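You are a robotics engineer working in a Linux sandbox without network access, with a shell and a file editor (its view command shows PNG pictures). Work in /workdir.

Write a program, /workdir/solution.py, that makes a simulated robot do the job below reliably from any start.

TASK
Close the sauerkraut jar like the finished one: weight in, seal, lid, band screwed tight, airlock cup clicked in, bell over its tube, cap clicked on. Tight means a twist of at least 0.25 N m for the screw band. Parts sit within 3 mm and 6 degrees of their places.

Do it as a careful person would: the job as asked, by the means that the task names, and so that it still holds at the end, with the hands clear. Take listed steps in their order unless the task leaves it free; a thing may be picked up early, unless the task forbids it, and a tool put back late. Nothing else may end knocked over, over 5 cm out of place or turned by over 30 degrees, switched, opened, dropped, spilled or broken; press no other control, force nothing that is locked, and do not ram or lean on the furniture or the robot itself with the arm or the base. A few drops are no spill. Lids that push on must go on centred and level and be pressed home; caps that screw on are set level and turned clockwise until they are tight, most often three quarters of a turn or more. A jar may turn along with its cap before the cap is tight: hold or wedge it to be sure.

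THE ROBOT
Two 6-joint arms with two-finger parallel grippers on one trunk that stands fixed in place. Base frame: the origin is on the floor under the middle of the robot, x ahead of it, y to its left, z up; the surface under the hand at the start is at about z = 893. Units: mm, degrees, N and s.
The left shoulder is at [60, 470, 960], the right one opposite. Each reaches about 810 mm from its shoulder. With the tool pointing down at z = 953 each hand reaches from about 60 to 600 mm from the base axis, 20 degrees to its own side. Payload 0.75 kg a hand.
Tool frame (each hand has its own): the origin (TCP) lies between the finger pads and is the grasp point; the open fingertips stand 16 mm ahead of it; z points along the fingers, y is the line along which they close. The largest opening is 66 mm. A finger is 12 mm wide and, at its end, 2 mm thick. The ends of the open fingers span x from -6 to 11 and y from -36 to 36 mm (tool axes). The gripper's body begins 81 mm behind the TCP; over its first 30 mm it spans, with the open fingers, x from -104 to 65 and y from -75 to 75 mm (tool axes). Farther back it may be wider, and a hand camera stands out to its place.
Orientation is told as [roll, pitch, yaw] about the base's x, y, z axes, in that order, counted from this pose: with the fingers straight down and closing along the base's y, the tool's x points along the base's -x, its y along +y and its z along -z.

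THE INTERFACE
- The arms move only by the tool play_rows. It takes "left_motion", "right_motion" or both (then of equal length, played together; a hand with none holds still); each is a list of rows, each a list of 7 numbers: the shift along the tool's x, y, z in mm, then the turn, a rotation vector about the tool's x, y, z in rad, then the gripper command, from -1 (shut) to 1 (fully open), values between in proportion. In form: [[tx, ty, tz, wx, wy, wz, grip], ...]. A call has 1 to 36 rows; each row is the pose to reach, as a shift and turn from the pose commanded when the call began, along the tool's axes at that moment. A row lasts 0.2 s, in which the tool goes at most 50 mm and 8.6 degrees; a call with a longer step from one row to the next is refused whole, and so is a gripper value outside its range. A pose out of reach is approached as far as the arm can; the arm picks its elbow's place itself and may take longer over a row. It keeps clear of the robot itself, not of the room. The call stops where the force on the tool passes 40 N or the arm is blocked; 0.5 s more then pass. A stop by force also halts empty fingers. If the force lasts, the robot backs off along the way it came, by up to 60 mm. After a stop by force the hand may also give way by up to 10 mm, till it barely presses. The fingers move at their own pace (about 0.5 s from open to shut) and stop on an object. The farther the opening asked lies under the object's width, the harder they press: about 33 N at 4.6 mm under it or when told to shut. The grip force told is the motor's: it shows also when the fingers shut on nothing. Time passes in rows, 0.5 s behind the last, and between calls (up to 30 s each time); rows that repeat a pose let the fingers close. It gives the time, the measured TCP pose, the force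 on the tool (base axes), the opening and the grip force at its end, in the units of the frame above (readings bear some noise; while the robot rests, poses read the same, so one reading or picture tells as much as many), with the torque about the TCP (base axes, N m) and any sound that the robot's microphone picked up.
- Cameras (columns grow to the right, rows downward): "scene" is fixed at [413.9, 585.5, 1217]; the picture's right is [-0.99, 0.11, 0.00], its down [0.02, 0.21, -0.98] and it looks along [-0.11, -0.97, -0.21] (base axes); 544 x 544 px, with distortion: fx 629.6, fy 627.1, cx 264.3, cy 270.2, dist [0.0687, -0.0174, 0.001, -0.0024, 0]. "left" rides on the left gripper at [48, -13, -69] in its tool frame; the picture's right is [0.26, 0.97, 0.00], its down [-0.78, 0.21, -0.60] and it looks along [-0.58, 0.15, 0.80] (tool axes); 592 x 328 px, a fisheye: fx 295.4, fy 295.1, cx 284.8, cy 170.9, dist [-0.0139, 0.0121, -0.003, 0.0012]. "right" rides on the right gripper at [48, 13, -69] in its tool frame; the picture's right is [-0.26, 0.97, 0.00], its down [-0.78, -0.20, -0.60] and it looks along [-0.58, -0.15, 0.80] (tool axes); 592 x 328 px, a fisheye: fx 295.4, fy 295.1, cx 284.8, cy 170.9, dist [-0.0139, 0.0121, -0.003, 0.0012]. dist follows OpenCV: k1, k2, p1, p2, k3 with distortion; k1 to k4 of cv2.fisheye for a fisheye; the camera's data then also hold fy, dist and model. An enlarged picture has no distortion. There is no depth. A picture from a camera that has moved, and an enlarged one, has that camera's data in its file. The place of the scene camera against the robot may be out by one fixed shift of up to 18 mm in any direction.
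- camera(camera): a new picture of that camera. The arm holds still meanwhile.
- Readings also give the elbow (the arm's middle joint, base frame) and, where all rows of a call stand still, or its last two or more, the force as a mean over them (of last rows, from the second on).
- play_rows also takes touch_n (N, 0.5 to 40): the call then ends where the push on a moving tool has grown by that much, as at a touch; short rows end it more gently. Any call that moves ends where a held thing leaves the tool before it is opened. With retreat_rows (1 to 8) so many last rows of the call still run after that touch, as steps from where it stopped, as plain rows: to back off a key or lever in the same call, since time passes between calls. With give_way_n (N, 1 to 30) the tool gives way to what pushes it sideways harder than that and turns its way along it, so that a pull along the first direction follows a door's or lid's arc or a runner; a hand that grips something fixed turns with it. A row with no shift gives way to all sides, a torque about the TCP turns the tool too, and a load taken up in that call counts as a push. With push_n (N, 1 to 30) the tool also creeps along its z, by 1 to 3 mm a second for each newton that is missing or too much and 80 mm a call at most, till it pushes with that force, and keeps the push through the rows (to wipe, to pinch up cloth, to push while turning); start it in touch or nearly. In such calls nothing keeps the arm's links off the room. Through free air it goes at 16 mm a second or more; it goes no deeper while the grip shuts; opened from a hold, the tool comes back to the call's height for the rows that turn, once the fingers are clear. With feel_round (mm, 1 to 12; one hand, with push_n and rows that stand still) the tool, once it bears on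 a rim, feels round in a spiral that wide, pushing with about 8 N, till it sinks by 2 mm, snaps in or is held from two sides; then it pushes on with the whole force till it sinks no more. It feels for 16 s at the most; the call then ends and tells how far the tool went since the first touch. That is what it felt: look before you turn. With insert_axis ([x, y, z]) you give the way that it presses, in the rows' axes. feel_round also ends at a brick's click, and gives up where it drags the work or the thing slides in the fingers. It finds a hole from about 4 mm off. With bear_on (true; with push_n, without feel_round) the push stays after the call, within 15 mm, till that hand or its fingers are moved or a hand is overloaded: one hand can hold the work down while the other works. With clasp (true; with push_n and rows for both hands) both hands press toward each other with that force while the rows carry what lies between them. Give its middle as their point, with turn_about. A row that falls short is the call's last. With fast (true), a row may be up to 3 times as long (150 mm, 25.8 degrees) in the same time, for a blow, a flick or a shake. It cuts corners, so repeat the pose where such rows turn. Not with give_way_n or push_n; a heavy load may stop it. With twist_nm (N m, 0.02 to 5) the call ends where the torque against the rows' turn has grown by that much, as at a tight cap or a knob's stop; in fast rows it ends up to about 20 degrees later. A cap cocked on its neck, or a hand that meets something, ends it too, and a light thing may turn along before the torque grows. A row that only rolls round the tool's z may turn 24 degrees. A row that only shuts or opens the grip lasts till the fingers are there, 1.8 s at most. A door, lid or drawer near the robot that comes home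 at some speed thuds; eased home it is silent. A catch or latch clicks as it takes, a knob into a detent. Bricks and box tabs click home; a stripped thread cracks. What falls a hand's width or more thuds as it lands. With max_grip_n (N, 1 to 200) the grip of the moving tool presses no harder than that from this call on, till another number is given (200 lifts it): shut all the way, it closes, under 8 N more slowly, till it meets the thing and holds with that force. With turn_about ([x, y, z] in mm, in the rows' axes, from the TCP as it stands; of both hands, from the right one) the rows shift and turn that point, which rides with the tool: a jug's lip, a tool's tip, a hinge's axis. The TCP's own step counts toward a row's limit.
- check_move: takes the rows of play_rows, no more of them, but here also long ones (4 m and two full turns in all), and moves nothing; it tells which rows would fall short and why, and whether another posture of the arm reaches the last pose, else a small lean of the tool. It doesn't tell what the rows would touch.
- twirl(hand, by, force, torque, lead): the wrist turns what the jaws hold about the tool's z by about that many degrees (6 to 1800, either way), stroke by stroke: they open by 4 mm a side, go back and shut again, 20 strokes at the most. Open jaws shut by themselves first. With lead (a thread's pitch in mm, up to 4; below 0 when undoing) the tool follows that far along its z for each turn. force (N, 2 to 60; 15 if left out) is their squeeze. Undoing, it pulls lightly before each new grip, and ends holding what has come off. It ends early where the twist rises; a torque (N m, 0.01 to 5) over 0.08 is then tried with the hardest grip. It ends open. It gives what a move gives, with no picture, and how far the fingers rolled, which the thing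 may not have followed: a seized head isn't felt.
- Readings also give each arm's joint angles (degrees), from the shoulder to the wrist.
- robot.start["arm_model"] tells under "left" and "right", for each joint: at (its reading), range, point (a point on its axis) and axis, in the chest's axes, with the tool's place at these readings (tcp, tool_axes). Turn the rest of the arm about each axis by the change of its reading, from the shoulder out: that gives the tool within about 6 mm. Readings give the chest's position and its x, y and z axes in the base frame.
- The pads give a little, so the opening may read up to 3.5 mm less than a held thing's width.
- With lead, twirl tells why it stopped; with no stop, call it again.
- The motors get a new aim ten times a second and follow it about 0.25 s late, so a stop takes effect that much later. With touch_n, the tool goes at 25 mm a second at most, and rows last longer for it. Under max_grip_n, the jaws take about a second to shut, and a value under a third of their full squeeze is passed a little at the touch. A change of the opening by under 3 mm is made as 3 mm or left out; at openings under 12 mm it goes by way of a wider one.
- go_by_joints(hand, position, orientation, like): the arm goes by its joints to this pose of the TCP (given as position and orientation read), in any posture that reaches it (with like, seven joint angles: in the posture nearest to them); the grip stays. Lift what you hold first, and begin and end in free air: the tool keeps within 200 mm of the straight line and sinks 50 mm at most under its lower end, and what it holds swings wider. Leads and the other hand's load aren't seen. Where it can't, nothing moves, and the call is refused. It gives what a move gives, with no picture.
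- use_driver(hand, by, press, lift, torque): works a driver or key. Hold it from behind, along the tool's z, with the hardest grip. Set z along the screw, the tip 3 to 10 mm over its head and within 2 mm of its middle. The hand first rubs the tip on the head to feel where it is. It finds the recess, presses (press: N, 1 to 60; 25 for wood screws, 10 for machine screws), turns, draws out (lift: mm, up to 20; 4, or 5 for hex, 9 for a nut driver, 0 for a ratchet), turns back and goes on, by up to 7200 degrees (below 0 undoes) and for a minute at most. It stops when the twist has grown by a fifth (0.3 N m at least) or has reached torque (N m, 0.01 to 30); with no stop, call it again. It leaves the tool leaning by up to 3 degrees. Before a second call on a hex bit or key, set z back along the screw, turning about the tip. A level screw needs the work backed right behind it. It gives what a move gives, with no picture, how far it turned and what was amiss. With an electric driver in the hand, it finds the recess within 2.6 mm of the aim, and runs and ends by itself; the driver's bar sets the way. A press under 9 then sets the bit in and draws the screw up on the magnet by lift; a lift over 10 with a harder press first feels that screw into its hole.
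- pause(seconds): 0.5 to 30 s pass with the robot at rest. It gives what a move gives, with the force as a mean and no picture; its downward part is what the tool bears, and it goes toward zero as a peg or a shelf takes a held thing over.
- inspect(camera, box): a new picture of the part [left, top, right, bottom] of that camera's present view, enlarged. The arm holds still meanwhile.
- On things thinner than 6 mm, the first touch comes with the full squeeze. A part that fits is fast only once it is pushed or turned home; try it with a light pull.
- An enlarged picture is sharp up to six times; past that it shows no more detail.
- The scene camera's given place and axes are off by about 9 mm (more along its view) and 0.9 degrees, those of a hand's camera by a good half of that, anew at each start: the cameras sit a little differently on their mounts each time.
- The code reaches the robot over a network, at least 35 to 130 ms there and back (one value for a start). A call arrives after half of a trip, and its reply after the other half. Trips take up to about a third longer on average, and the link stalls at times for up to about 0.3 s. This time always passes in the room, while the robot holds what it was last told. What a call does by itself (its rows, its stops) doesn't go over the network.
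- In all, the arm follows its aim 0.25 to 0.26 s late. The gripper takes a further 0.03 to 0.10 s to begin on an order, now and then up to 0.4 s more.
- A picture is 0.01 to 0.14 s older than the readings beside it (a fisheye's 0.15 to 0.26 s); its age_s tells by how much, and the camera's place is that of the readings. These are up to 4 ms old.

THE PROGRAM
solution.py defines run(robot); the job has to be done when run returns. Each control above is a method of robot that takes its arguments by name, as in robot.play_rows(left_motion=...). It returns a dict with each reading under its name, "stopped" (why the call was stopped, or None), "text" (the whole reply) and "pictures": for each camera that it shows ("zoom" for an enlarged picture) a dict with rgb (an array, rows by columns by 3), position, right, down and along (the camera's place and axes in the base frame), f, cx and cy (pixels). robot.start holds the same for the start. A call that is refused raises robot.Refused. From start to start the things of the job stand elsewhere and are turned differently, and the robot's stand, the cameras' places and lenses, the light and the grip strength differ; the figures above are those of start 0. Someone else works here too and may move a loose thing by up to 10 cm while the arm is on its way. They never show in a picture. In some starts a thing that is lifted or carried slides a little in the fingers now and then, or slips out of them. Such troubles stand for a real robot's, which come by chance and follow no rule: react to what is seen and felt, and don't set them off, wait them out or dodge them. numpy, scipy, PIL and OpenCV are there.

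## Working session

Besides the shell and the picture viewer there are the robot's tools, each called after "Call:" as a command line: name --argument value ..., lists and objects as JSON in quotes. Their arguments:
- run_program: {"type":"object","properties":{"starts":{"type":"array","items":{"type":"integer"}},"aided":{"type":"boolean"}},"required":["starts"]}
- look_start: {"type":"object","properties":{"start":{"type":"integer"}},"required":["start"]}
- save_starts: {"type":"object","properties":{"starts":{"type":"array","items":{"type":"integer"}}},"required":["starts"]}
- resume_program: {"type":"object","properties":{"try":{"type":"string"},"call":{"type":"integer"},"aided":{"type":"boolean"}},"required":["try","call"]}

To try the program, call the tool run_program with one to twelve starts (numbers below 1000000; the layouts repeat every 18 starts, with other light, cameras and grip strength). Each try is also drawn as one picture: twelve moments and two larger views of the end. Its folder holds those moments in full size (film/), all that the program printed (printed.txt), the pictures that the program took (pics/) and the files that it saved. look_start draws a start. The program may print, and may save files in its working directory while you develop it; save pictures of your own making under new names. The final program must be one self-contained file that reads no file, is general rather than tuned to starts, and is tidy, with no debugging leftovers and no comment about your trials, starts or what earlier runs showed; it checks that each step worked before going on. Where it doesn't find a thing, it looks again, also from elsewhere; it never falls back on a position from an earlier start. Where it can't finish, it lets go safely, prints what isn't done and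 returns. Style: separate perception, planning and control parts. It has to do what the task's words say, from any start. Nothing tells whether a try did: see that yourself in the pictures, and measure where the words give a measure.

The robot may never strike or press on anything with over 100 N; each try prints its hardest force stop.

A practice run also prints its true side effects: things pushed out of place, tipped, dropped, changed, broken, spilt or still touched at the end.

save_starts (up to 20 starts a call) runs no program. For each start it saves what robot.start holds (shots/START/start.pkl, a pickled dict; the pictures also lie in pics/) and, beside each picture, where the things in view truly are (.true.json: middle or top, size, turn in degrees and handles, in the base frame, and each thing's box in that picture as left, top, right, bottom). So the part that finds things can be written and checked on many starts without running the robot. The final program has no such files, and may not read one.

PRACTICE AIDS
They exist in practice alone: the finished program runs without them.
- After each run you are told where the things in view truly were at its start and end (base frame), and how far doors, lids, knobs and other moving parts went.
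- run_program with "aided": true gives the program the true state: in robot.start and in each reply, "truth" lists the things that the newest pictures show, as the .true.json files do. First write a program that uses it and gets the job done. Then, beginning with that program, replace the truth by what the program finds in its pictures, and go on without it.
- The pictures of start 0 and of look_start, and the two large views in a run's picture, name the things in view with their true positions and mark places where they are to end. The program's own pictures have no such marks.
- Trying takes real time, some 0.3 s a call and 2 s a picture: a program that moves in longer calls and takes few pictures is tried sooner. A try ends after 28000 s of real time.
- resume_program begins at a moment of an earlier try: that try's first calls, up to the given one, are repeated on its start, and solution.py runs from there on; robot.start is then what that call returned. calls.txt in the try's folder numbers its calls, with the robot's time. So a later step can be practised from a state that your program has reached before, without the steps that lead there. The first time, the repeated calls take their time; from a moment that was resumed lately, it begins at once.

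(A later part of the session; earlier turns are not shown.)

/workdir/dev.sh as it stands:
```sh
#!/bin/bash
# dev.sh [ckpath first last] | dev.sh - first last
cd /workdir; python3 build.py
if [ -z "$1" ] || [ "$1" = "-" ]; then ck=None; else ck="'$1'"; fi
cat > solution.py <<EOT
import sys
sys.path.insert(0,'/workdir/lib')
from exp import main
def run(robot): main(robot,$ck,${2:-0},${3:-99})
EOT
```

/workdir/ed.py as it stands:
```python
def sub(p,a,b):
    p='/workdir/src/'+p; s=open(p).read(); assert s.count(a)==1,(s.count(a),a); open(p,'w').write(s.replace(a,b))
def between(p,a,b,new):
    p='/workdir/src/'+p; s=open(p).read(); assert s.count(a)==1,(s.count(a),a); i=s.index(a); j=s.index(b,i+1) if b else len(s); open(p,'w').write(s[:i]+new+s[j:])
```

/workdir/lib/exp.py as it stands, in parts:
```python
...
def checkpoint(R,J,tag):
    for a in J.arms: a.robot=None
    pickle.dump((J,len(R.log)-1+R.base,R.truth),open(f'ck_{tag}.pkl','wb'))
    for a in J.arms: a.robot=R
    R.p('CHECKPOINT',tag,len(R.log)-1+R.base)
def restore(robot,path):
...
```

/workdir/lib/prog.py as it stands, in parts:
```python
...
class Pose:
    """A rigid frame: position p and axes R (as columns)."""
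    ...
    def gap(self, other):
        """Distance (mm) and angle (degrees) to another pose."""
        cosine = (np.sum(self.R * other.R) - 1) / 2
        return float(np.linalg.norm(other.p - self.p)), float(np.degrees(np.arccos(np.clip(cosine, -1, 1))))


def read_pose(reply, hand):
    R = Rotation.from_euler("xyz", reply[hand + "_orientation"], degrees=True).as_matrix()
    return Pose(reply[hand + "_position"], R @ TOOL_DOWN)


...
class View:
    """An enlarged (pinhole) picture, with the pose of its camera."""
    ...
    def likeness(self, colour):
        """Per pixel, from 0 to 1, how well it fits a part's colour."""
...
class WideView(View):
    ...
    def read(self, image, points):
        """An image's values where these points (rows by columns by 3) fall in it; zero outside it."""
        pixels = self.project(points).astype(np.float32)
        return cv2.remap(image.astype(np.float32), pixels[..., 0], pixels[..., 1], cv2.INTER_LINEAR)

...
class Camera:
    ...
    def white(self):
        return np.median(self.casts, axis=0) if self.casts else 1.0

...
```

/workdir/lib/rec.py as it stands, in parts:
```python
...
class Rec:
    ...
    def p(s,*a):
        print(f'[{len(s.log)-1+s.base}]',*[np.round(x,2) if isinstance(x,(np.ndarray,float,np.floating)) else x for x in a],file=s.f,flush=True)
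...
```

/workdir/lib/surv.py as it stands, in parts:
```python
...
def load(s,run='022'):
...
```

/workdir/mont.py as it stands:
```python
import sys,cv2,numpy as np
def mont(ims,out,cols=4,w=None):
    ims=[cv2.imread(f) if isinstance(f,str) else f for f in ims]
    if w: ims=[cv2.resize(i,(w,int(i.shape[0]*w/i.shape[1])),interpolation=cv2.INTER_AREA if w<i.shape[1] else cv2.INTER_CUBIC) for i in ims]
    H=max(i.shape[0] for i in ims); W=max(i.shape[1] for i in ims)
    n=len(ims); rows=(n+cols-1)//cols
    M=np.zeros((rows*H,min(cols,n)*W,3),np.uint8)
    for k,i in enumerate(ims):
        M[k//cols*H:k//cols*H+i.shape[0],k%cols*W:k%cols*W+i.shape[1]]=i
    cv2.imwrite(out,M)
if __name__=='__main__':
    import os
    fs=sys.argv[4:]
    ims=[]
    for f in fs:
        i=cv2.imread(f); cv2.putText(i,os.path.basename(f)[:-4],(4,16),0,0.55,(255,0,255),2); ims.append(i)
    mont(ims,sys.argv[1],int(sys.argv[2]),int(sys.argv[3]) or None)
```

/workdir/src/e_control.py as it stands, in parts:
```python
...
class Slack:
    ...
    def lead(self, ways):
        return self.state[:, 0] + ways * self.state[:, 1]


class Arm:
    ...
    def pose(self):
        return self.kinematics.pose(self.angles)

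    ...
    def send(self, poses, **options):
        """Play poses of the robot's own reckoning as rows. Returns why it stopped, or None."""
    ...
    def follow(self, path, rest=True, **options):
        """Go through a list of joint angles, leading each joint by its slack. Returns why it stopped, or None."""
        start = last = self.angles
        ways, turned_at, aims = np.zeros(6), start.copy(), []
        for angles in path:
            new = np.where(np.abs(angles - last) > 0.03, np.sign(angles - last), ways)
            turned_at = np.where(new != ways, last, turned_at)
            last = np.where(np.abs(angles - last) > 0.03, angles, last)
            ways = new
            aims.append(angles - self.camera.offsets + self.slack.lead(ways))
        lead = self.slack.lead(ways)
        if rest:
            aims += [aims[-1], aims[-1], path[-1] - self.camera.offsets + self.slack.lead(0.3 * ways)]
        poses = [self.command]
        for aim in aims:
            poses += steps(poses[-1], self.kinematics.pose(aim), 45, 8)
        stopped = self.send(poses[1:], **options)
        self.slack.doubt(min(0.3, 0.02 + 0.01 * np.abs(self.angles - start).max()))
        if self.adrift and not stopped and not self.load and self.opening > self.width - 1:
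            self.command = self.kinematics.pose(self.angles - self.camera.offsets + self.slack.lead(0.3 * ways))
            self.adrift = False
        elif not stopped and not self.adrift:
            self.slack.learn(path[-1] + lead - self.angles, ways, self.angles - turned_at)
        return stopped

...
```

```bash
cd /workdir; cat > lg.py <<'EOF'
import sys,pickle,glob,numpy as np
sys.path.insert(0,'/workdir/lib')
d=glob.glob('/workdir/runs/'+sys.argv[1]+'*')[0]; L=pickle.load(open(d+'/log.pkl','rb'))
base=int(sys.argv[4]) if len(sys.argv)>4 else 0
for i in range(int(sys.argv[2]),int(sys.argv[3])+1):
    n,kw,r=L[i-base]
    if n!='play_rows': print(i,n); continue
    h='left' if 'left_motion' in kw else 'right'; rows=kw[h+'_motion']
    o=[l[:150] for l in r['text'].split('\n') if not l.startswith(('left','right','chest','time_s'))]
    print(i,h[0],len(rows),np.round(rows[-1],2).tolist(),r[h+'_position'],[x for k,x in enumerate(r[h+'_joint angles']) if k!=2],r[h+'_contact_force'],r[h+'_grip_width'],o if any('short' in x or 'stop' in x or 'heard' in x for x in o) else '')
EOF
python3 lg.py 029 298 322 297
```

```text
298 r 36 [-176.0, -331.23, -302.63, 0.13, 1.56, 0.12, 1.0] [224.4, -398.7, 1167.5] [22.7, -29.7, 96.7, 0.8, 113.1, 2.3] [3.2, 1.2, 5.7] 66.1 
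299 r 3 [-1.57, 0.02, 1.0, 0.0, 0.01, 0.0, 1.0] [225.0, -398.5, 1166.7] [22.7, -29.7, 96.9, 0.8, 112.9, 2.3] [1.2, 0.4, 4.9] 66.1 
300 l 2 [0.0, 0.0, 0.0, 0.0, 0.0, 0.0, 1.0] [334.1, 440.2, 1164.7] [10.1, -12.7, 83.6, -5.8, 109.2, -27.1] [2.9, 0.3, 0.9] 66.1 
301 l 23 [-406.68, -279.47, 180.31, 0.54, 0.09, -1.54, 1.0] [534.4, 239.0, 1094.9] [24.5, 44.5, 13.0, 4.4, 116.2, 19.6] [-3.1, 2.2, -0.1] 66.1 
302 inspect
303 l 30 [37.35, 197.33, 147.97, -0.36, -0.4, -1.3, 0.45] [537.3, 241.9, 1084.4] [24.5, 46.3, 11.8, 3.2, 117.2, 19.3] [2.2, -1.5, -3.7] 47.9 
304 inspect
305 inspect
306 l 2 [0.0, 0.0, 0.0, 0.0, 0.0, 0.0, 0.45] [537.3, 242.2, 1083.2] [24.5, 46.2, 12.2, 3.1, 117.1, 19.3] [3.0, -1.7, -2.3] 47.9 
307 l 7 [-151.99, -18.85, 46.49, -0.09, -0.53, -0.0, 0.45] [543.8, 243.2, 1089.9] [24.5, 45.3, 12.6, 1.9, 114.9, 18.5] [-2.9, 0.5, -0.3] 47.9 
308 l 6 [24.6, -47.29, 59.24, 0.07, 0.27, -0.09, 0.45] [543.0, 236.5, 1068.5] [24.9, 47.3, 13.1, 2.6, 115.4, 19.9] [5.4, -2.7, -2.0] 47.9 
309 l 9 [0.89, 70.61, 19.0, -0.07, -0.05, -0.77, 0.45] [552.9, 302.1, 1047.0] [19.4, 32.5, 45.0, -1.4, 97.8, 57.0] [17.3, -5.7, 4.5] 47.9 
310 l 9 [20.79, 39.95, -15.85, -0.26, 0.09, -0.72, 0.45] [507.5, 321.6, 1068.7] [18.2, 34.5, 37.6, 0.6, 117.5, 98.3] [-13.7, 3.5, -6.7] 47.9 
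311 l 8 [29.55, -74.51, 39.81, 0.02, 0.01, -0.58, 0.45] [539.9, 302.0, 1043.1] [19.0, 50.0, 13.5, 1.0, 124.6, 115.8] [-3.5, 1.3, 0.1] 47.9 
312 l 36 [-86.98, -82.48, 40.83, 0.26, -0.04, 0.25, 0.45] [604.4, 400.6, 995.0] [9.0, 37.3, 46.9, -4.8, 89.8, 90.3] [-11.4, 2.8, -2.8] 47.9 
313 l 30 [-1.08, 30.3, 77.02, -0.24, 0.01, 0.11, 0.45] [583.8, 410.1, 915.7] [8.4, 45.3, 47.7, -5.0, 95.0, 84.3] [-12.2, 2.2, -1.1] 47.9 
314 l 8 [79.54, -20.89, -30.67, -0.13, 0.09, -0.58, 0.45] [587.8, 357.3, 928.9] [12.3, 60.8, 15.8, -0.7, 115.8, 108.7] [-8.2, 1.9, 0.7] 47.9 
315 l 10 [-19.4, -289.42, 104.69, 0.59, 0.03, 0.12, 0.45] [590.2, 357.1, 924.0] [12.3, 61.7, 14.9, -0.7, 115.6, 108.7] [-6.6, 1.0, 1.4] 47.9 
316 l 4 [-17.44, 22.08, -0.11, -0.11, -0.08, 0.01, 0.45] [567.4, 371.1, 923.7] [12.2, 60.3, 19.4, -3.6, 120.3, 107.0] [-5.9, 0.5, -2.9] 47.9 
317 l 4 [-23.49, -25.77, -13.24, -0.0, -0.06, -0.04, 0.45] [570.7, 374.6, 933.0] [12.0, 62.1, 13.6, -4.2, 123.0, 106.5] [-4.3, 0.8, 0.4] 47.9 
318 l 4 [-6.8, -23.47, 17.25, 0.13, 0.01, 0.01, 0.45] [582.9, 386.1, 894.2] [11.1, 53.2, 37.6, -5.3, 102.6, 105.8] [6.7, -2.3, -2.9] 47.9 
319 l 2 [0.0, 0.0, 0.0, 0.0, 0.0, 0.0, -1.0] [585.2, 386.2, 897.7] [11.0, 53.1, 37.0, -5.4, 102.6, 105.7] [16.8, -3.1, -1.2] 0.0 
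320 l 2 [0.0, 0.0, 0.0, 0.0, 0.0, 0.0, 0.45] [585.6, 386.6, 898.0] [11.0, 53.1, 37.0, -5.6, 102.7, 105.7] [10.3, -1.3, -0.9] 47.6 
321 l 16 [-222.36, 92.37, -235.29, -0.11, -0.22, 0.58, 0.45] [529.0, 446.2, 1030.6] [7.1, 43.3, 31.9, -12.1, 125.3, 86.2] [9.7, -1.1, -0.9] 47.6 
322 l 2 [0.0, 0.0, 0.0, 0.0, 0.0, 0.0, 1.0] [528.5, 446.6, 1031.6] [7.1, 43.3, 31.8, -12.2, 125.4, 86.0] [5.9, -2.3, -2.2] 65.5 
```

```bash
cd /workdir; python3 lg.py 028 280 299 121; python3 - <<'EOF'
import pickle
L=pickle.load(open('/workdir/runs/028_start1/log.pkl','rb'))
for i in (291,293,294): print(L[i-121][2]['text'][:900]); print()
EOF
```

```text
280 l 4 [-0.48, 0.21, 0.75, -0.0, -0.0, 0.0, 1.0] [372.2, 79.2, 1030.3] [53.5, 32.4, 48.5, -5.5, 101.2, 161.4] [7.7, -10.9, 5.2] 66.1 
281 l 4 [-0.34, 0.09, -0.14, 0.0, -0.0, 0.0, 1.0] [372.1, 79.8, 1030.0] [53.5, 32.4, 48.6, -5.6, 101.2, 161.1] [3.8, -5.6, 1.9] 66.1 
282 l 4 [0.59, 0.1, -0.76, 0.0, 0.01, -0.0, 1.0] [371.9, 78.9, 1030.0] [53.5, 32.3, 48.6, -5.5, 101.1, 161.1] [7.3, -10.4, 3.9] 66.1 
283 l 2 [0.0, 0.0, 0.0, 0.0, 0.0, 0.0, -1.0] [371.8, 79.0, 1030.0] [53.6, 32.2, 48.9, -5.5, 100.8, 161.1] [0.5, -1.0, 0.0] 61.0 
284 l 27 [-0.0, 0.0, 1.56, 0.0, -0.0, 2.79, -1.0] [371.8, 78.8, 1029.1] [53.6, 32.1, 49.1, -5.5, 100.6, 1.7] [5.3, -7.3, 0.7] 60.8 
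285 l 27 [0.0, -0.0, 1.56, -0.0, 0.0, 2.79, -1.0] [371.4, 78.8, 1027.3] [53.6, 32.0, 49.8, -5.4, 100.1, -158.0] [4.5, -7.8, 1.4] 60.8 
286 l 2 [0.0, 0.0, 0.0, 0.0, 0.0, 0.0, 1.0] [371.6, 79.0, 1027.4] [53.6, 32.0, 49.8, -5.5, 100.2, -158.3] [3.0, -2.9, -0.2] 66.1 
287 l 16 [0.0, 0.0, 0.0, -0.0, -0.0, 0.71, 1.0] [371.9, 78.9, 1029.1] [53.6, 31.9, 49.5, -5.5, 100.3, 160.0] [3.2, -4.6, 1.1] 66.1 
288 l 2 [0.0, 0.0, 0.0, 0.0, 0.0, 0.0, -1.0] [371.7, 78.8, 1029.1] [53.6, 31.9, 49.5, -5.4, 100.3, 160.3] [-0.1, -1.0, 0.0] 61.0 
289 l 27 [0.0, 0.0, 1.56, 0.0, -0.0, 2.79, -1.0] [371.3, 78.9, 1027.1] [53.6, 31.9, 50.0, -5.4, 100.0, 1.1] [10.1, -13.8, 8.0] 61.0 
290 l 27 [0.0, 0.0, 1.56, -0.0, 0.0, 2.79, -1.0] [373.8, 80.6, 1026.1] [53.4, 31.8, 50.3, -5.6, 99.7, -92.5] [5.6, -7.6, 5.3] 60.5 ['stopped in row 17 (left hand): the torque grew by the amount asked; the commanded pose is now the measured one']
291 l 12 [0.0, 0.0, 0.23, 0.0, -0.0, 0.42, -1.0] [374.2, 80.9, 1026.0] [53.2, 31.8, 50.3, -5.5, 99.6, -93.7] [6.4, -8.3, 5.9] 60.5 ['stopped in row 5 (left hand): the torque grew by the amount asked; the commanded pose is now the measured one']
292 l 2 [0.0, 0.0, 0.0, 0.0, 0.0, 0.0, 1.0] [374.2, 80.9, 1026.0] [53.3, 31.8, 50.3, -5.5, 99.6, -92.6] [5.1, -7.1, 2.8] 66.1 
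293 l 8 [2.72, -2.92, -39.54, -0.01, -0.0, -0.03, 1.0] [371.6, 81.9, 1066.1] [53.4, 33.6, 39.4, -5.7, 108.4, -91.3] [-2.4, 4.1, -2.7] 66.1 
294 l 21 [93.43, -352.45, -75.73, 0.06, 0.04, -2.17, 1.0] [227.8, 415.9, 1158.6] [23.4, -30.4, 99.2, -5.3, 112.2, 3.2] [3.1, -1.2, 4.7] 66.1 
295 r 2 [0.0, 0.0, 0.0, 0.0, 0.0, 0.0, 1.0] [362.7, 64.9, 996.1] [73.5, 33.4, 93.3, -121.2, 54.3, 137.1] [-0.6, -0.5, 1.4] 65.5 
296 r 9 [4.6, -0.77, -46.93, -0.0, -0.0, 0.0, 1.0] [323.4, 41.4, 987.8] [77.8, 29.7, 102.5, -120.5, 60.0, 140.3] [2.4, 5.7, -2.0] 65.5 
297 r 2 [0.0, 0.0, 0.0, 0.0, 0.0, 0.0, 1.0] [323.4, 41.3, 987.9] [77.8, 29.7, 102.5, -120.5, 60.0, 140.3] [0.4, 3.2, -3.5] 65.5 
298 r 36 [-176.0, -331.23, -302.63, 0.13, 1.56, 0.12, 1.0] [224.2, -399.4, 1168.2] [22.3, -29.7, 96.6, 0.9, 113.2, 1.9] [3.4, 2.4, 5.8] 65.5 
299 r 3 [-1.57, 0.02, 1.0, 0.0, 0.01, 0.0, 1.0] [224.1, -399.0, 1167.3] [22.4, -29.7, 96.8, 1.0, 113.0, 1.9] [1.7, 1.3, 5.4] 65.5 
time_s: 450.5
left_position: [374.2, 80.9, 1026.0]
left_orientation: [-2.0, 5.2, -146.2]
left_contact_force: [6.4, -8.3, 5.9]
left_wrist_torque: [0.17, 0.35, -0.19]
left_grip_width: 60.5
left_finger_force: 23.8
left_joint angles: [53.2, 31.8, 0.0, 50.3, -5.5, 99.6, -93.7]
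left_elbow: [185.1, 302.9, 1184.1]
right_position: [362.6, 64.8, 996.0]
right_orientation: [27.2, -89.2, 2.3]
right_contact_force: [-0.9, -1.5, 0.5]
right_wrist_torque: [-0.04, 0.05, 0.2]
right_grip_width: 53.5
right_finger_force: 26.2
right_joint angles: [73.5, 33.4, 0.0, 93.3, -121.1, 54.2, 137.0]
right_elbow: [121.0, -264.0, 1178.1]
left joints allow a turn about the tool's z of: [80.0, -260.0]
chest position: [0.1, -0.1, 960.0]
chest axes: [[1.0, 0.0, 0.0], [0.0, 1.0, 0.0], [0.0, 0.0, 1.0]]
stopped in row 5 (left hand): the torque grew by the amount asked; the commanded pose is now the measured one

time_s: 454.1
left_position: [371.6, 81.9, 1066.1]
left_orientation: [-1.4, 5.4, -143.0]
left_contact_force: [-2.4, 4.1, -2.7]
left_wrist_torque: [0.12, 0.16, -0.01]
left_grip_width: 66.1
left_finger_force: 0.1
left_joint angles: [53.4, 33.6, 0.0, 39.4, -5.7, 108.4, -91.3]
left_elbow: [188.9, 296.9, 1177.1]
right_position: [362.7, 64.8, 996.0]
right_orientation: [30.5, -89.2, -1.0]
right_contact_force: [-0.9, -1.2, 0.8]
right_wrist_torque: [-0.07, 0.11, 0.05]
right_grip_width: 53.5
right_finger_force: 26.8
right_joint angles: [73.5, 33.4, 0.0, 93.3, -121.1, 54.3, 137.0]
right_elbow: [121.0, -264.0, 1178.1]
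left joints allow a turn about the tool's z of: [80.0, -260.0]
chest position: [0.1, -0.1, 960.0]
chest axes: [[1.0, 0.0, 0.0], [0.0, 1.0, 0.0], [0.0, 0.0, 1.0]]

time_s: 458.9
left_position: [227.8, 415.9, 1158.6]
left_orientation: [4.9, 0.5, -18.2]
left_contact_force: [3.1, -1.2, 4.7]
left_wrist_torque: [0.11, 0.03, 0.04]
left_grip_width: 66.1
left_finger_force: 0.0
left_joint angles: [23.4, -30.4, 0.0, 99.2, -5.3, 112.2, 3.2]
left_elbow: [-32.0, 510.1, 1249.1]
right_position: [362.8, 64.8, 996.0]
right_orientation: [32.3, -89.2, -2.8]
right_contact_force: [-0.4, -1.3, 1.0]
right_wrist_torque: [-0.01, 0.08, 0.0]
right_grip_width: 53.5
right_finger_force: 26.2
right_joint angles: [73.5, 33.4, 0.0, 93.3, -121.1, 54.3, 137.1]
right_elbow: [121.0, -264.0, 1178.1]
left joints allow a turn about the tool's z of: [170.0, -170.0]
chest position: [0.1, -0.1, 960.0]
chest axes: [[1.0, 0.0, 0.0], [0.0, 1.0, 0.0], [0.0, 0.0, 1.0]]
```

```bash
cd /workdir; python3 - <<'EOF'
from ed import *
s=open('lib/exp.py').read()
s=s.replace("""    for a in J.arms: a.robot=R
    return R,J""","""    for a in J.arms:
        a.robot=R; old=a.pose; a.send([a.command]); g=old.gap(a.pose); R.p('restore gap',a.hand,g)
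        if g[0]>4 or g[1]>2: a.command=a.kinematics.pose(a.angles-a.camera.offsets+a.slack.lead(np.zeros(6)))
    return R,J""")
open('lib/exp.py','w').write(s)
sub('e_control.py','''        if self.adrift and not stopped and not self.load and self.opening > self.width - 1:
''','''        distance, angle = self.pose.gap(self.kinematics.pose(path[-1]))
        if not stopped and (distance > 25 or angle > 10):
            self.command, self.adrift = read_pose(self.reply, self.hand), True
            return "off its course"
        if self.adrift and not stopped and not self.load and self.opening > self.width - 1:
''')
EOF
./dev.sh 028_start1/ck_6.pkl 6 11
```

```text
(no output)
```

Call:
resume_program --try "028_start1" --call 297 --aided true

```text
start 1: the program ran to its end; ended at 799 s after 197 calls; force stops 0; side effects: none; picture: runs/030_start1/film.png
truly, at the start (base frame, mm): sauerkraut jar middle [412.0, -3.0, 955.0], turned 83.0 degrees; pickle weight middle [330.0, 132.0, 906.0], turned -16.0 degrees; jar seal middle [308.0, 40.0, 898.0], turned 1.0 degrees; airlock lid middle [342.0, -183.0, 904.0], turned -178.0 degrees; airlock bell middle [506.0, -183.0, 908.0], turned -15.0 degrees; screw band middle [438.0, 106.0, 902.0], turned 167.0 degrees; airlock cup middle [544.0, 17.0, 910.0], turned -14.0 degrees; dust cap middle [401.0, -82.0, 899.0], turned -171.0 degrees; waffle iron lid middle [470.0, -348.0, 982.0], turned to -0.0 degrees (shut 0.0, open 100.0); airlock stand middle [532.0, 110.0, 903.0], turned -180.0 degrees; waffle iron dial middle [528.0, -262.0, 929.0], turned to 0.0 degrees (shut 0.0, open 90.0); waffle iron middle [470.0, -365.0, 929.0], turned -180.0 degrees; finished kraut jar middle [620.0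, -30.0, 992.0], turned -135.0 degrees; batter jug middle [634.0, -159.0, 943.0], turned 110.0 degrees
truly, at the end (base frame, mm): sauerkraut jar middle [365.0, 78.0, 955.0], turned 94.0 degrees; pickle weight middle [367.0, 78.0, 996.0], turned 24.0 degrees; airlock lid middle [364.0, 78.0, 1026.0], turned -116.0 degrees; airlock bell middle [364.0, 77.0, 1061.0], turned 85.0 degrees; screw band middle [365.0, 78.0, 1016.0], turned -20.0 degrees; airlock cup middle [364.0, 78.0, 1055.0], turned 170.0 degrees; dust cap middle [364.0, 78.0, 1084.0], turned -111.0 degrees; waffle iron lid middle [470.0, -348.0, 982.0], turned to -0.0 degrees (shut 0.0, open 100.0); waffle iron middle [470.0, -365.0, 929.0], turned -180.0 degrees; waffle iron dial middle [528.0, -262.0, 929.0], turned to 0.0 degrees (shut 0.0, open 90.0)
truly, parts that move: waffle iron lid turns from 0 (shut) to 100 (open) degrees: -0 at the start, -0 to -0 on the way, -0 at the end; waffle iron dial turns from 0 (shut) to 90 (open) degrees: 0 at the start, 0 to 0 on the way, 0 at the end; top baking drawer slides from 0 (shut) to 392 (open) mm: 0 at the start, 0 to 0 on the way, 0 at the end; vacuum pump knob slides from 0 (shut) to 26 (open) mm: -0 at the start, -0 to -0 on the way, -0 at the end; vacuum canister lid turns from 0 (shut) to 102 (open) degrees: -0 at the start, -0 to -0 on the way, -0 at the end; vacuum release button slides from 0 (shut) to 3 (open) mm: -0 at the start, -0 to -0 on the way, -0 at the end; coffee mill crank turns from 0 (shut) to 360 (open) degrees: -0 at the start, -0 to -0 on the way, -0 at the end; second baking drawer slides from 0 (shut) to 392 (open) mm: 0 at the start, 0 to 0 on the way, 0 at the end
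cup in: the jar is not where it was
undone []
```

```bash
cd /workdir; cat runs/030_start1/out.txt | cut -c1-200
```

```text
[298] restore gap left (113.61454277540992, 16.79902093057562)
[299] restore gap right (0.5183686513101834, 0.4532400824901034)
[299] grasp cup 13.38 left 28.58
[304] aim cup [0.79 1.83 0.29] tilt 0.8 sup 0.8 0.58 148 [0.11 0.07 0.29]
[306] aim cup [0.6  0.33 0.54] tilt 0.73 sup 0.94 0.62 177 [0.06 0.04 0.17]
[317] grip 0.51 32.8 17.2
[319] load cup [ 0.27 -0.29  0.61] turned 0.29 sup 0.91 0.65 136 [0.08 0.05 0.17] [0.3  0.17] w 32.8
[321] load cup [ 0.03  0.03 -0.04] turned 0.32 sup 0.91 0.71 137 [0.08 0.17 0.05] [0.29 0.17] w 32.8
[322] aim jar [0. 0. 0.] tilt 0.0 sup 0.0 0.0 0 [100. 100. 100.]
[323] aim jar [0. 0. 0.] tilt 0.0 sup 0.0 0.0 0 [100. 100. 100.]
[323] PRINT cup in: the jar is not where it was
[323] TROUBLE cup in the jar is not where it was
[359] examine right jar [367.5   62.5  948.69] [372.21  73.99 892.01] [-0.01 -0.    1.  ] 0.79 0.85 98
[362] load cup [ 0.21 -0.03 -0.37] turned 0.12 sup 0.86 0.68 133 [0.08 0.18 0.06] [0.18 0.31] w 32.5
[363] aim jar [0. 0. 0.] tilt 0.0 sup 0.0 0.0 0 [100. 100. 100.]
[364] aim jar [-1.8  -0.24  1.63] tilt 0.43 sup 0.79 0.85 27 [2.21 6.59 4.01]
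[366] load cup [-0.02  0.    0.01] turned 0.08 sup 0.88 0.67 129 [0.08 0.17 0.05] [0.18 0.3 ] w 32.5
[367] aim jar [-0.65 -0.35  0.34] tilt 0.51 sup 0.98 0.99 33 [0.76 2.1  1.06]
[369] load cup [-0.08  0.02  0.07] turned 0.06 sup 0.81 0.65 129 [0.08 0.18 0.06] [0.19 0.31] w 32.5
[377] load cup [-0.01  0.    0.02] turned 0.03 sup 0.68 0.62 133 [0.08 0.18 0.06] [0.33 0.2 ] w 32.5
[377] lowered cup 131.0 [ 0.26  0.65 -0.34]
[381] seat cup [ 0.48 -0.47  0.39] 0.03 0.87 0.65 137
[381] CHECKPOINT 7 381
[381] TIME 617.9 590.1 wall 169.52 cpu 11.34 table 893.62
[381]   ERR jar [ 3.91 -5.3   1.57] [0. 0. 1.] tilt 0
[381]   TRUE weight [ 2. -1.] z [ 90. 116.] tilt 0 yaw 24.0
[381]   TRUE seal [-1. -1.] z [118. 127.] tilt 0 yaw 4.0
[381]   TRUE lid [-1.  0.] z [122. 144.] tilt 0 yaw -116.0
[381]   TRUE band [0. 0.] z [113. 132.] tilt 0 yaw -20.0
[381]   TRUE cup [-1.  0.] z [131. 196.] tilt 0 yaw 169.0
[381] pressing left 15.0
[383] aim jar [-0.01 -1.62 -1.55] tilt 0.77 sup 0.87 0.48 235 [0.07 0.06 0.13]
[385] aim jar [ 0.01  0.13 -1.19] tilt 0.75 sup 0.89 0.49 269 [0.06 0.06 0.1 ]
[393] press cup 4 [0.88 0.92 4.31] [5.6, -7.1, 11.7] None 0
[394] press cup 8 [0.13 1.92 4.1 ] [6.0, -8.5, 16.9] None 0
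[395] press cup 12 [-0.74  2.84  3.59] [-1.7, 2.1, 12.4] None 0
[396] EVENT play_rows ['heard: snap'] None
[396] press cup 16 [-0.58  2.91  3.15] [2.2, -1.8, 19.0] None 1
[400] seat cup [ 0.12  0.34 -0.26] 0.13 0.94 0.72 211
[400] CHECKPOINT 8 400
[400] TIME 648.8 590.1 wall 203.3 cpu 13.37 table 893.66
[400]   ERR jar [ 3.61 -6.56  0.38] [0. 0. 1.] tilt 0
[400]   TRUE weight [2. 0.] z [ 90. 116.] tilt 0 yaw 24.0
[400]   TRUE seal [-1. -1.] z [118. 127.] tilt 0 yaw 4.0
[400]   TRUE lid [-1.  0.] z [122. 144.] tilt 0 yaw -116.0
[400]   TRUE band [0. 0.] z [113. 132.] tilt 0 yaw -20.0
[400]   TRUE cup [-1.  0.] z [130. 195.] tilt 0 yaw 170.0
[400] grasp bell 15.0 right 48.0
[404] aim bell [1.14 0.36 0.52] tilt 0.25 sup 0.95 0.94 132 [0.18 0.19 0.11]
[406] aim bell [-0.05  0.27 -0.11] tilt 0.15 sup 0.9 0.91 172 [0.11 0.12 0.07]
[419] grip 1.0 19.9 10.2
[421] load bell [-0.26  0.29 -0.45] turned 0.08 sup 0.95 0.96 138 [0.1  0.11 0.06] [0.25 0.26] w 19.9
[423] load bell [-0.19 -0.06  0.22] turned 0.83 sup 0.82 0.84 134 [0.12 0.14 0.07] [0.3  0.29] w 19.3
[424] aim jar [-1.23 -0.03  2.83] tilt 0.62 sup 0.74 0.65 53 [0.87 1.15 1.06]
[426] load bell [-0.06  0.    0.12] turned 0.04 sup 0.8 0.81 134 [0.11 0.13 0.07] [0.29 0.3 ] w 19.3
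[427] aim jar [ 0.9   1.61 -1.3 ] tilt 0.09 sup 0.9 0.88 62 [0.19 0.22 0.17]
[429] load bell [-0.01  0.04  0.04] turned 0.19 sup 0.79 0.81 134 [0.12 0.14 0.07] [0.31 0.3 ] w 19.3
[439] load bell [ 0.08  0.03 -0.16] turned 0.16 sup 0.51 0.6 133 [0.21 0.27 0.09] [0.34 0.35] w 19.3
[439] lowered bell 174.8 [-0.24 -1.03  0.44]
[443] seat bell [-0.73 -1.98 -0.22] 0.26 0.31 0.27 129
[443] CHECKPOINT 9 443
[443] TIME 654.0 717.2 wall 257.39 cpu 18.43 table 893.64
[443]   ERR jar [ 4.06 -4.12  0.93] [0. 0. 1.] tilt 0
[443]   TRUE weight [2. 0.] z [ 90. 116.] tilt 0 yaw 24.0
[443]   TRUE seal [-1. -1.] z [118. 127.] tilt 0 yaw 4.0
[443]   TRUE lid [-1.  0.] z [122. 144.] tilt 0 yaw -116.0
[443]   TRUE band [0. 0.] z [113. 132.] tilt 0 yaw -20.0
[443]   TRUE cup [-1.  0.] z [130. 195.] tilt 0 yaw 170.0
[443]   TRUE bell [-1. -1.] z [153. 184.] tilt 0 yaw 85.0
[443] grasp cap 14.28 right 48.0
[446] aim cap [-1.26  0.41  0.59] tilt 0.63 sup 0.93 0.71 160 [0.3  0.05 0.14]
[448] aim cap [-0.67  0.4   0.19] tilt 0.64 sup 0.87 0.66 205 [0.22 0.05 0.08]
[454] grip 0.67 39.5 12.0
[456] load cap [ 0.02 -0.03 -1.35] turned 0.4 sup 0.68 0.69 162 [0.27 0.12 0.09] [0.16 0.23] w 39.5
[458] load cap [-0.17  0.22  0.44] turned 0.29 sup 0.75 0.73 157 [0.22 0.22 0.1 ] [0.21 0.23] w 39.5
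[459] aim jar [ 0.33  0.23 -0.67] tilt 0.14 sup 0.88 0.84 91 [0.22 0.22 0.18]
[461] load cap [ 0.18 -0.2  -0.47] turned 0.4 sup 0.76 0.75 160 [0.16 0.2  0.08] [0.2  0.16] w 39.5
[462] aim jar [ 0.2  -0.09 -0.32] tilt 0.14 sup 0.78 0.68 80 [0.14 0.18 0.18]
[464] load cap [-0.06  0.07  0.14] turned 0.09 sup 0.76 0.74 158 [0.17 0.21 0.08] [0.17 0.22] w 39.5
[468] load cap [-0.1   0.06  0.35] turned 1.7 sup 0.84 0.61 158 [0.26 0.27 0.12] [0.25 0.24] w 39.5
[468] lowered cap 187.8 [-0.43 -0.24 -0.77]
[472] seat cap [-1.51 -2.01 -0.19] 0.28 0.96 0.7 159
[472] CHECKPOINT 10 472
[472] TIME 654.0 760.9 wall 300.36 cpu 22.26 table 893.68
[472]   ERR jar [ 4.35 -4.13  0.57] [0. 0. 1.] tilt 0
[472]   TRUE weight [2. 0.] z [ 90. 116.] tilt 0 yaw 24.0
[472]   TRUE seal [-1. -1.] z [118. 127.] tilt 0 yaw 4.0
[472]   TRUE lid [-1.  0.] z [122. 144.] tilt 0 yaw -116.0
[472]   TRUE band [0. 0.] z [113. 132.] tilt 0 yaw -20.0
[472]   TRUE cup [-1.  0.] z [130. 195.] tilt 0 yaw 170.0
[472]   TRUE bell [-1. -1.] z [153. 184.] tilt 0 yaw 85.0
[472]   TRUE cap [-1.  0.] z [186. 198.] tilt 0 yaw -113.0
[472] pressing left 15.0
[475] aim jar [-0.93 -1.63 -0.31] tilt 1.46 sup 0.79 0.63 371 [0.09 0.06 0.15]
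[477] aim jar [ 0.27 -0.25 -1.4 ] tilt 1.37 sup 0.76 0.59 416 [0.07 0.05 0.12]
[486] press cap 4 [0.18 0.69 0.38] [6.4, -6.4, 9.7] None 0
[487] press cap 8 [0.18 0.89 0.38] [-2.6, 3.8, 3.8] None 0
[488] press cap 12 [0.06 1.1  0.18] [1.0, -0.6, 11.4] None 0
[489] EVENT play_rows ['heard: snap'] None
[489] press cap 16 [-0.25  1.91 -0.57] [-2.4, 3.4, 11.4] None 1
[493] seat cap [-0.58  0.75 -0.4 ] 1.28 0.9 0.9 94
[493] CHECKPOINT 11 493
[493] TIME 794.7 765.7 wall 337.71 cpu 23.47 table 893.54
[493]   ERR jar [ 3.27 -5.53  0.39] [0. 0. 1.] tilt 0
[493]   TRUE weight [2. 0.] z [ 90. 116.] tilt 0 yaw 24.0
[493]   TRUE seal [-1. -1.] z [118. 127.] tilt 0 yaw 4.0
[493]   TRUE lid [-1.  0.] z [122. 144.] tilt 0 yaw -116.0
[493]   TRUE band [0. 0.] z [113. 132.] tilt 0 yaw -20.0
[493]   TRUE cup [-1.  0.] z [130. 195.] tilt 0 yaw 170.0
[493]   TRUE bell [-1. -1.] z [153. 184.] tilt 0 yaw 85.0
[493]   TRUE cap [-1.  0.] z [185. 197.] tilt 0 yaw -111.0
[494] UNDONE []
[494] TIME 799.0 765.7 wall 340.11 cpu 23.51 table 893.54
[494]   ERR jar [ 3.27 -5.53  0.39] [0. 0. 1.] tilt 0
[494]   TRUE weight [2. 0.] z [ 90. 116.] tilt 0 yaw 24.0
[494]   TRUE seal [-1. -1.] z [118. 127.] tilt 0 yaw 4.0
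[494]   TRUE lid [-1.  0.] z [122. 144.] tilt 0 yaw -116.0
[494]   TRUE band [0. 0.] z [113. 132.] tilt 0 yaw -20.0
[494]   TRUE cup [-1.  0.] z [130. 195.] tilt 0 yaw 170.0
[494]   TRUE bell [-1. -1.] z [153. 184.] tilt 0 yaw 85.0
[494]   TRUE cap [-1.  0.] z [185. 197.] tilt 0 yaw -111.0
```

```bash
cd /workdir; d=runs/030_start1/ov; python3 mont.py v/m.jpg 4 400 $d/306* $d/321* $d/323* $d/367* $d/377* $d/385* $d/424* $d/427* $d/439* $d/443* $d/462* $d/477*
```

```text
(no output)
```

View /workdir/v/m.jpg

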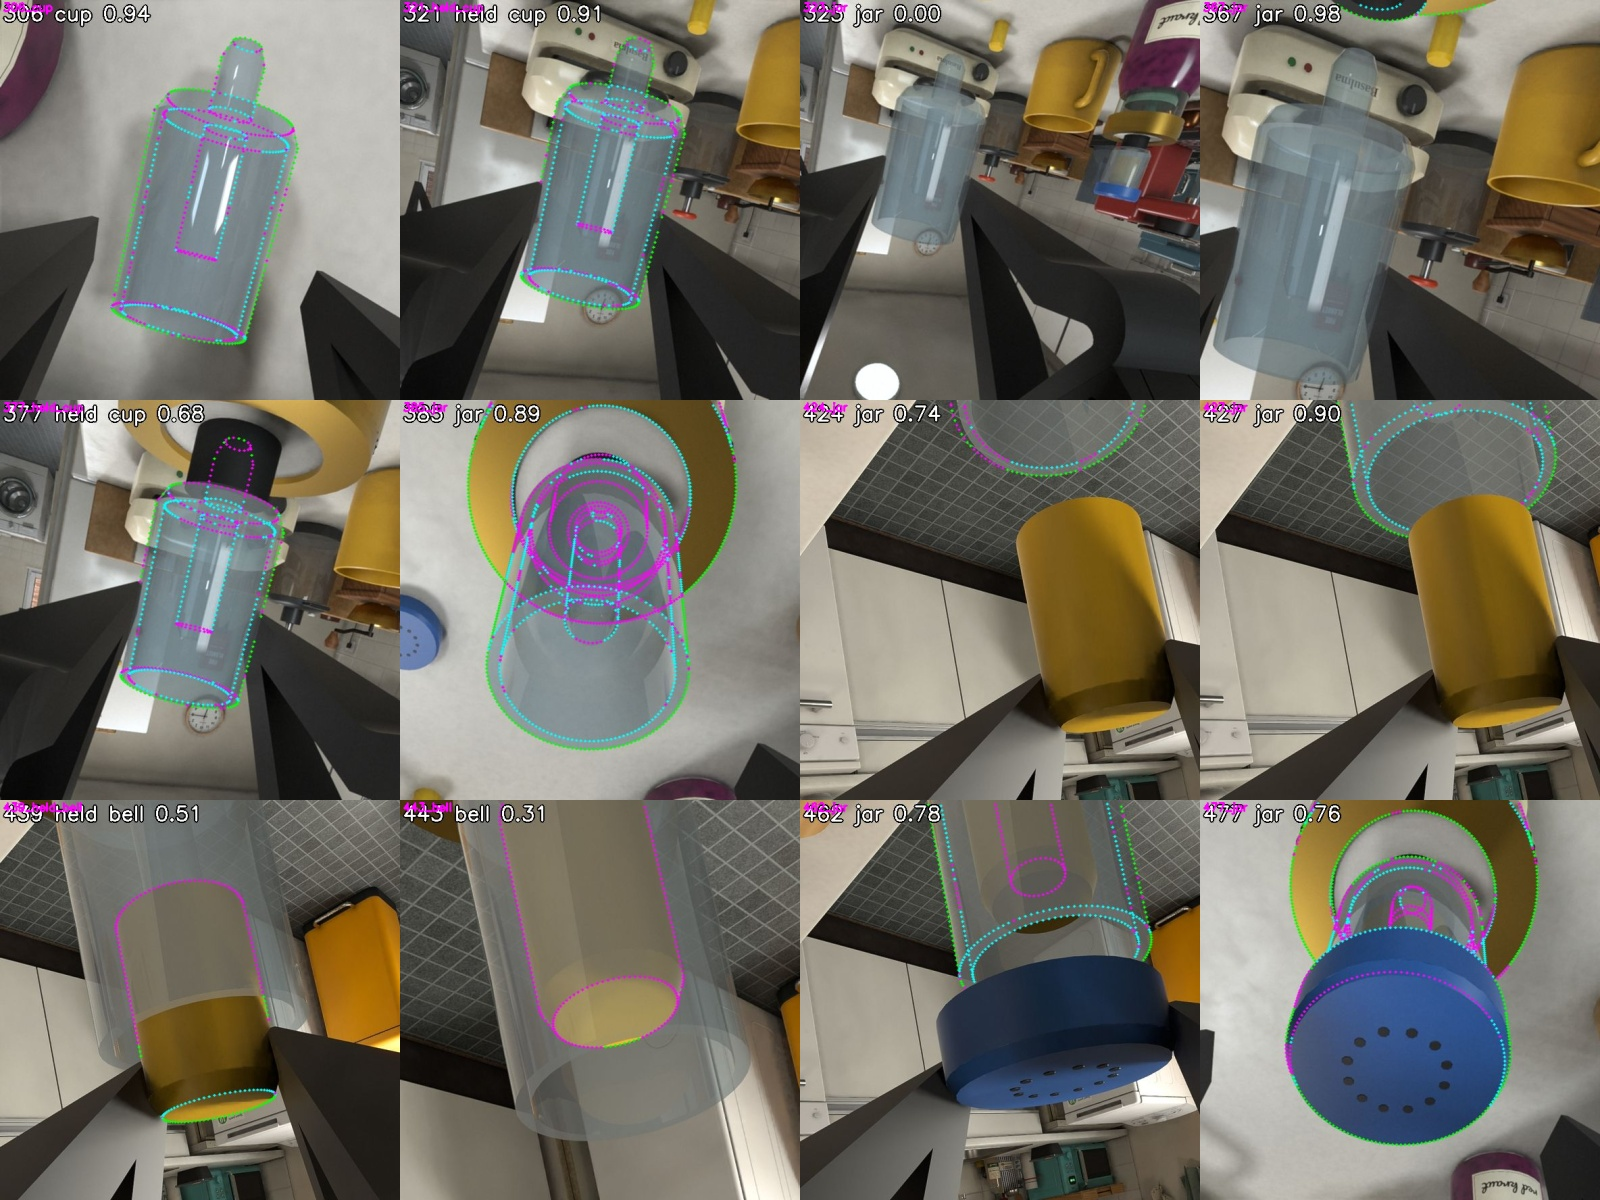

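```bash
cd /workdir; cat > lib/logs.py <<'EOF'
from exp import *
def pic(L,i):
    p=dict(list(L[i][2]['pictures'].values())[0]); p['rgb']=cv2.imdecode(p['jpg'],1); return p
def log(run):
    return pickle.load(open(glob.glob('/workdir/runs/'+run+'*')[0]+'/log.pkl','rb'))
EOF
python3 - <<'EOF'
import sys; sys.path.insert(0,'lib')
from logs import *
L=log('030'); J=pickle.load(open('runs/030_start1/ck_11.pkl','rb'))[0]
for i,pts in ((439,[(290,220),(230,200),(300,400),(150,150)]),(443,[(290,100),(330,310),(250,200),(120,200),(330,440)]),(462,[(330,50),(280,100),(230,100)])):
    p=pic(L,i-297); v=View(p,Pose(),J.arms[1].camera.white()); v.likeness('yellow')
    print(i,[np.round(v.maps['hsv'][y,x],2).tolist() for x,y in pts])
EOF
```

```text
439 [[71.9800033569336, 0.05000000074505806, 0.4000000059604645], [54.310001373291016, 0.029999999329447746, 0.4399999976158142], [43.400001525878906, 0.8199999928474426, 0.3400000035762787], [211.19000244140625, 0.12999999523162842, 0.46000000834465027]]
443 [[59.52000045776367, 0.09000000357627869, 0.41999998688697815], [50.369998931884766, 0.33000001311302185, 0.5899999737739563], [59.7400016784668, 0.10000000149011612, 0.46000000834465027], [206.07000732421875, 0.10000000149011612, 0.46000000834465027], [199.35000610351562, 0.07000000029802322, 0.47999998927116394]]
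462 [[57.2599983215332, 0.05999999865889549, 0.3799999952316284], [56.5, 0.05999999865889549, 0.41999998688697815], [210.80999755859375, 0.12999999523162842, 0.4300000071525574]]
```

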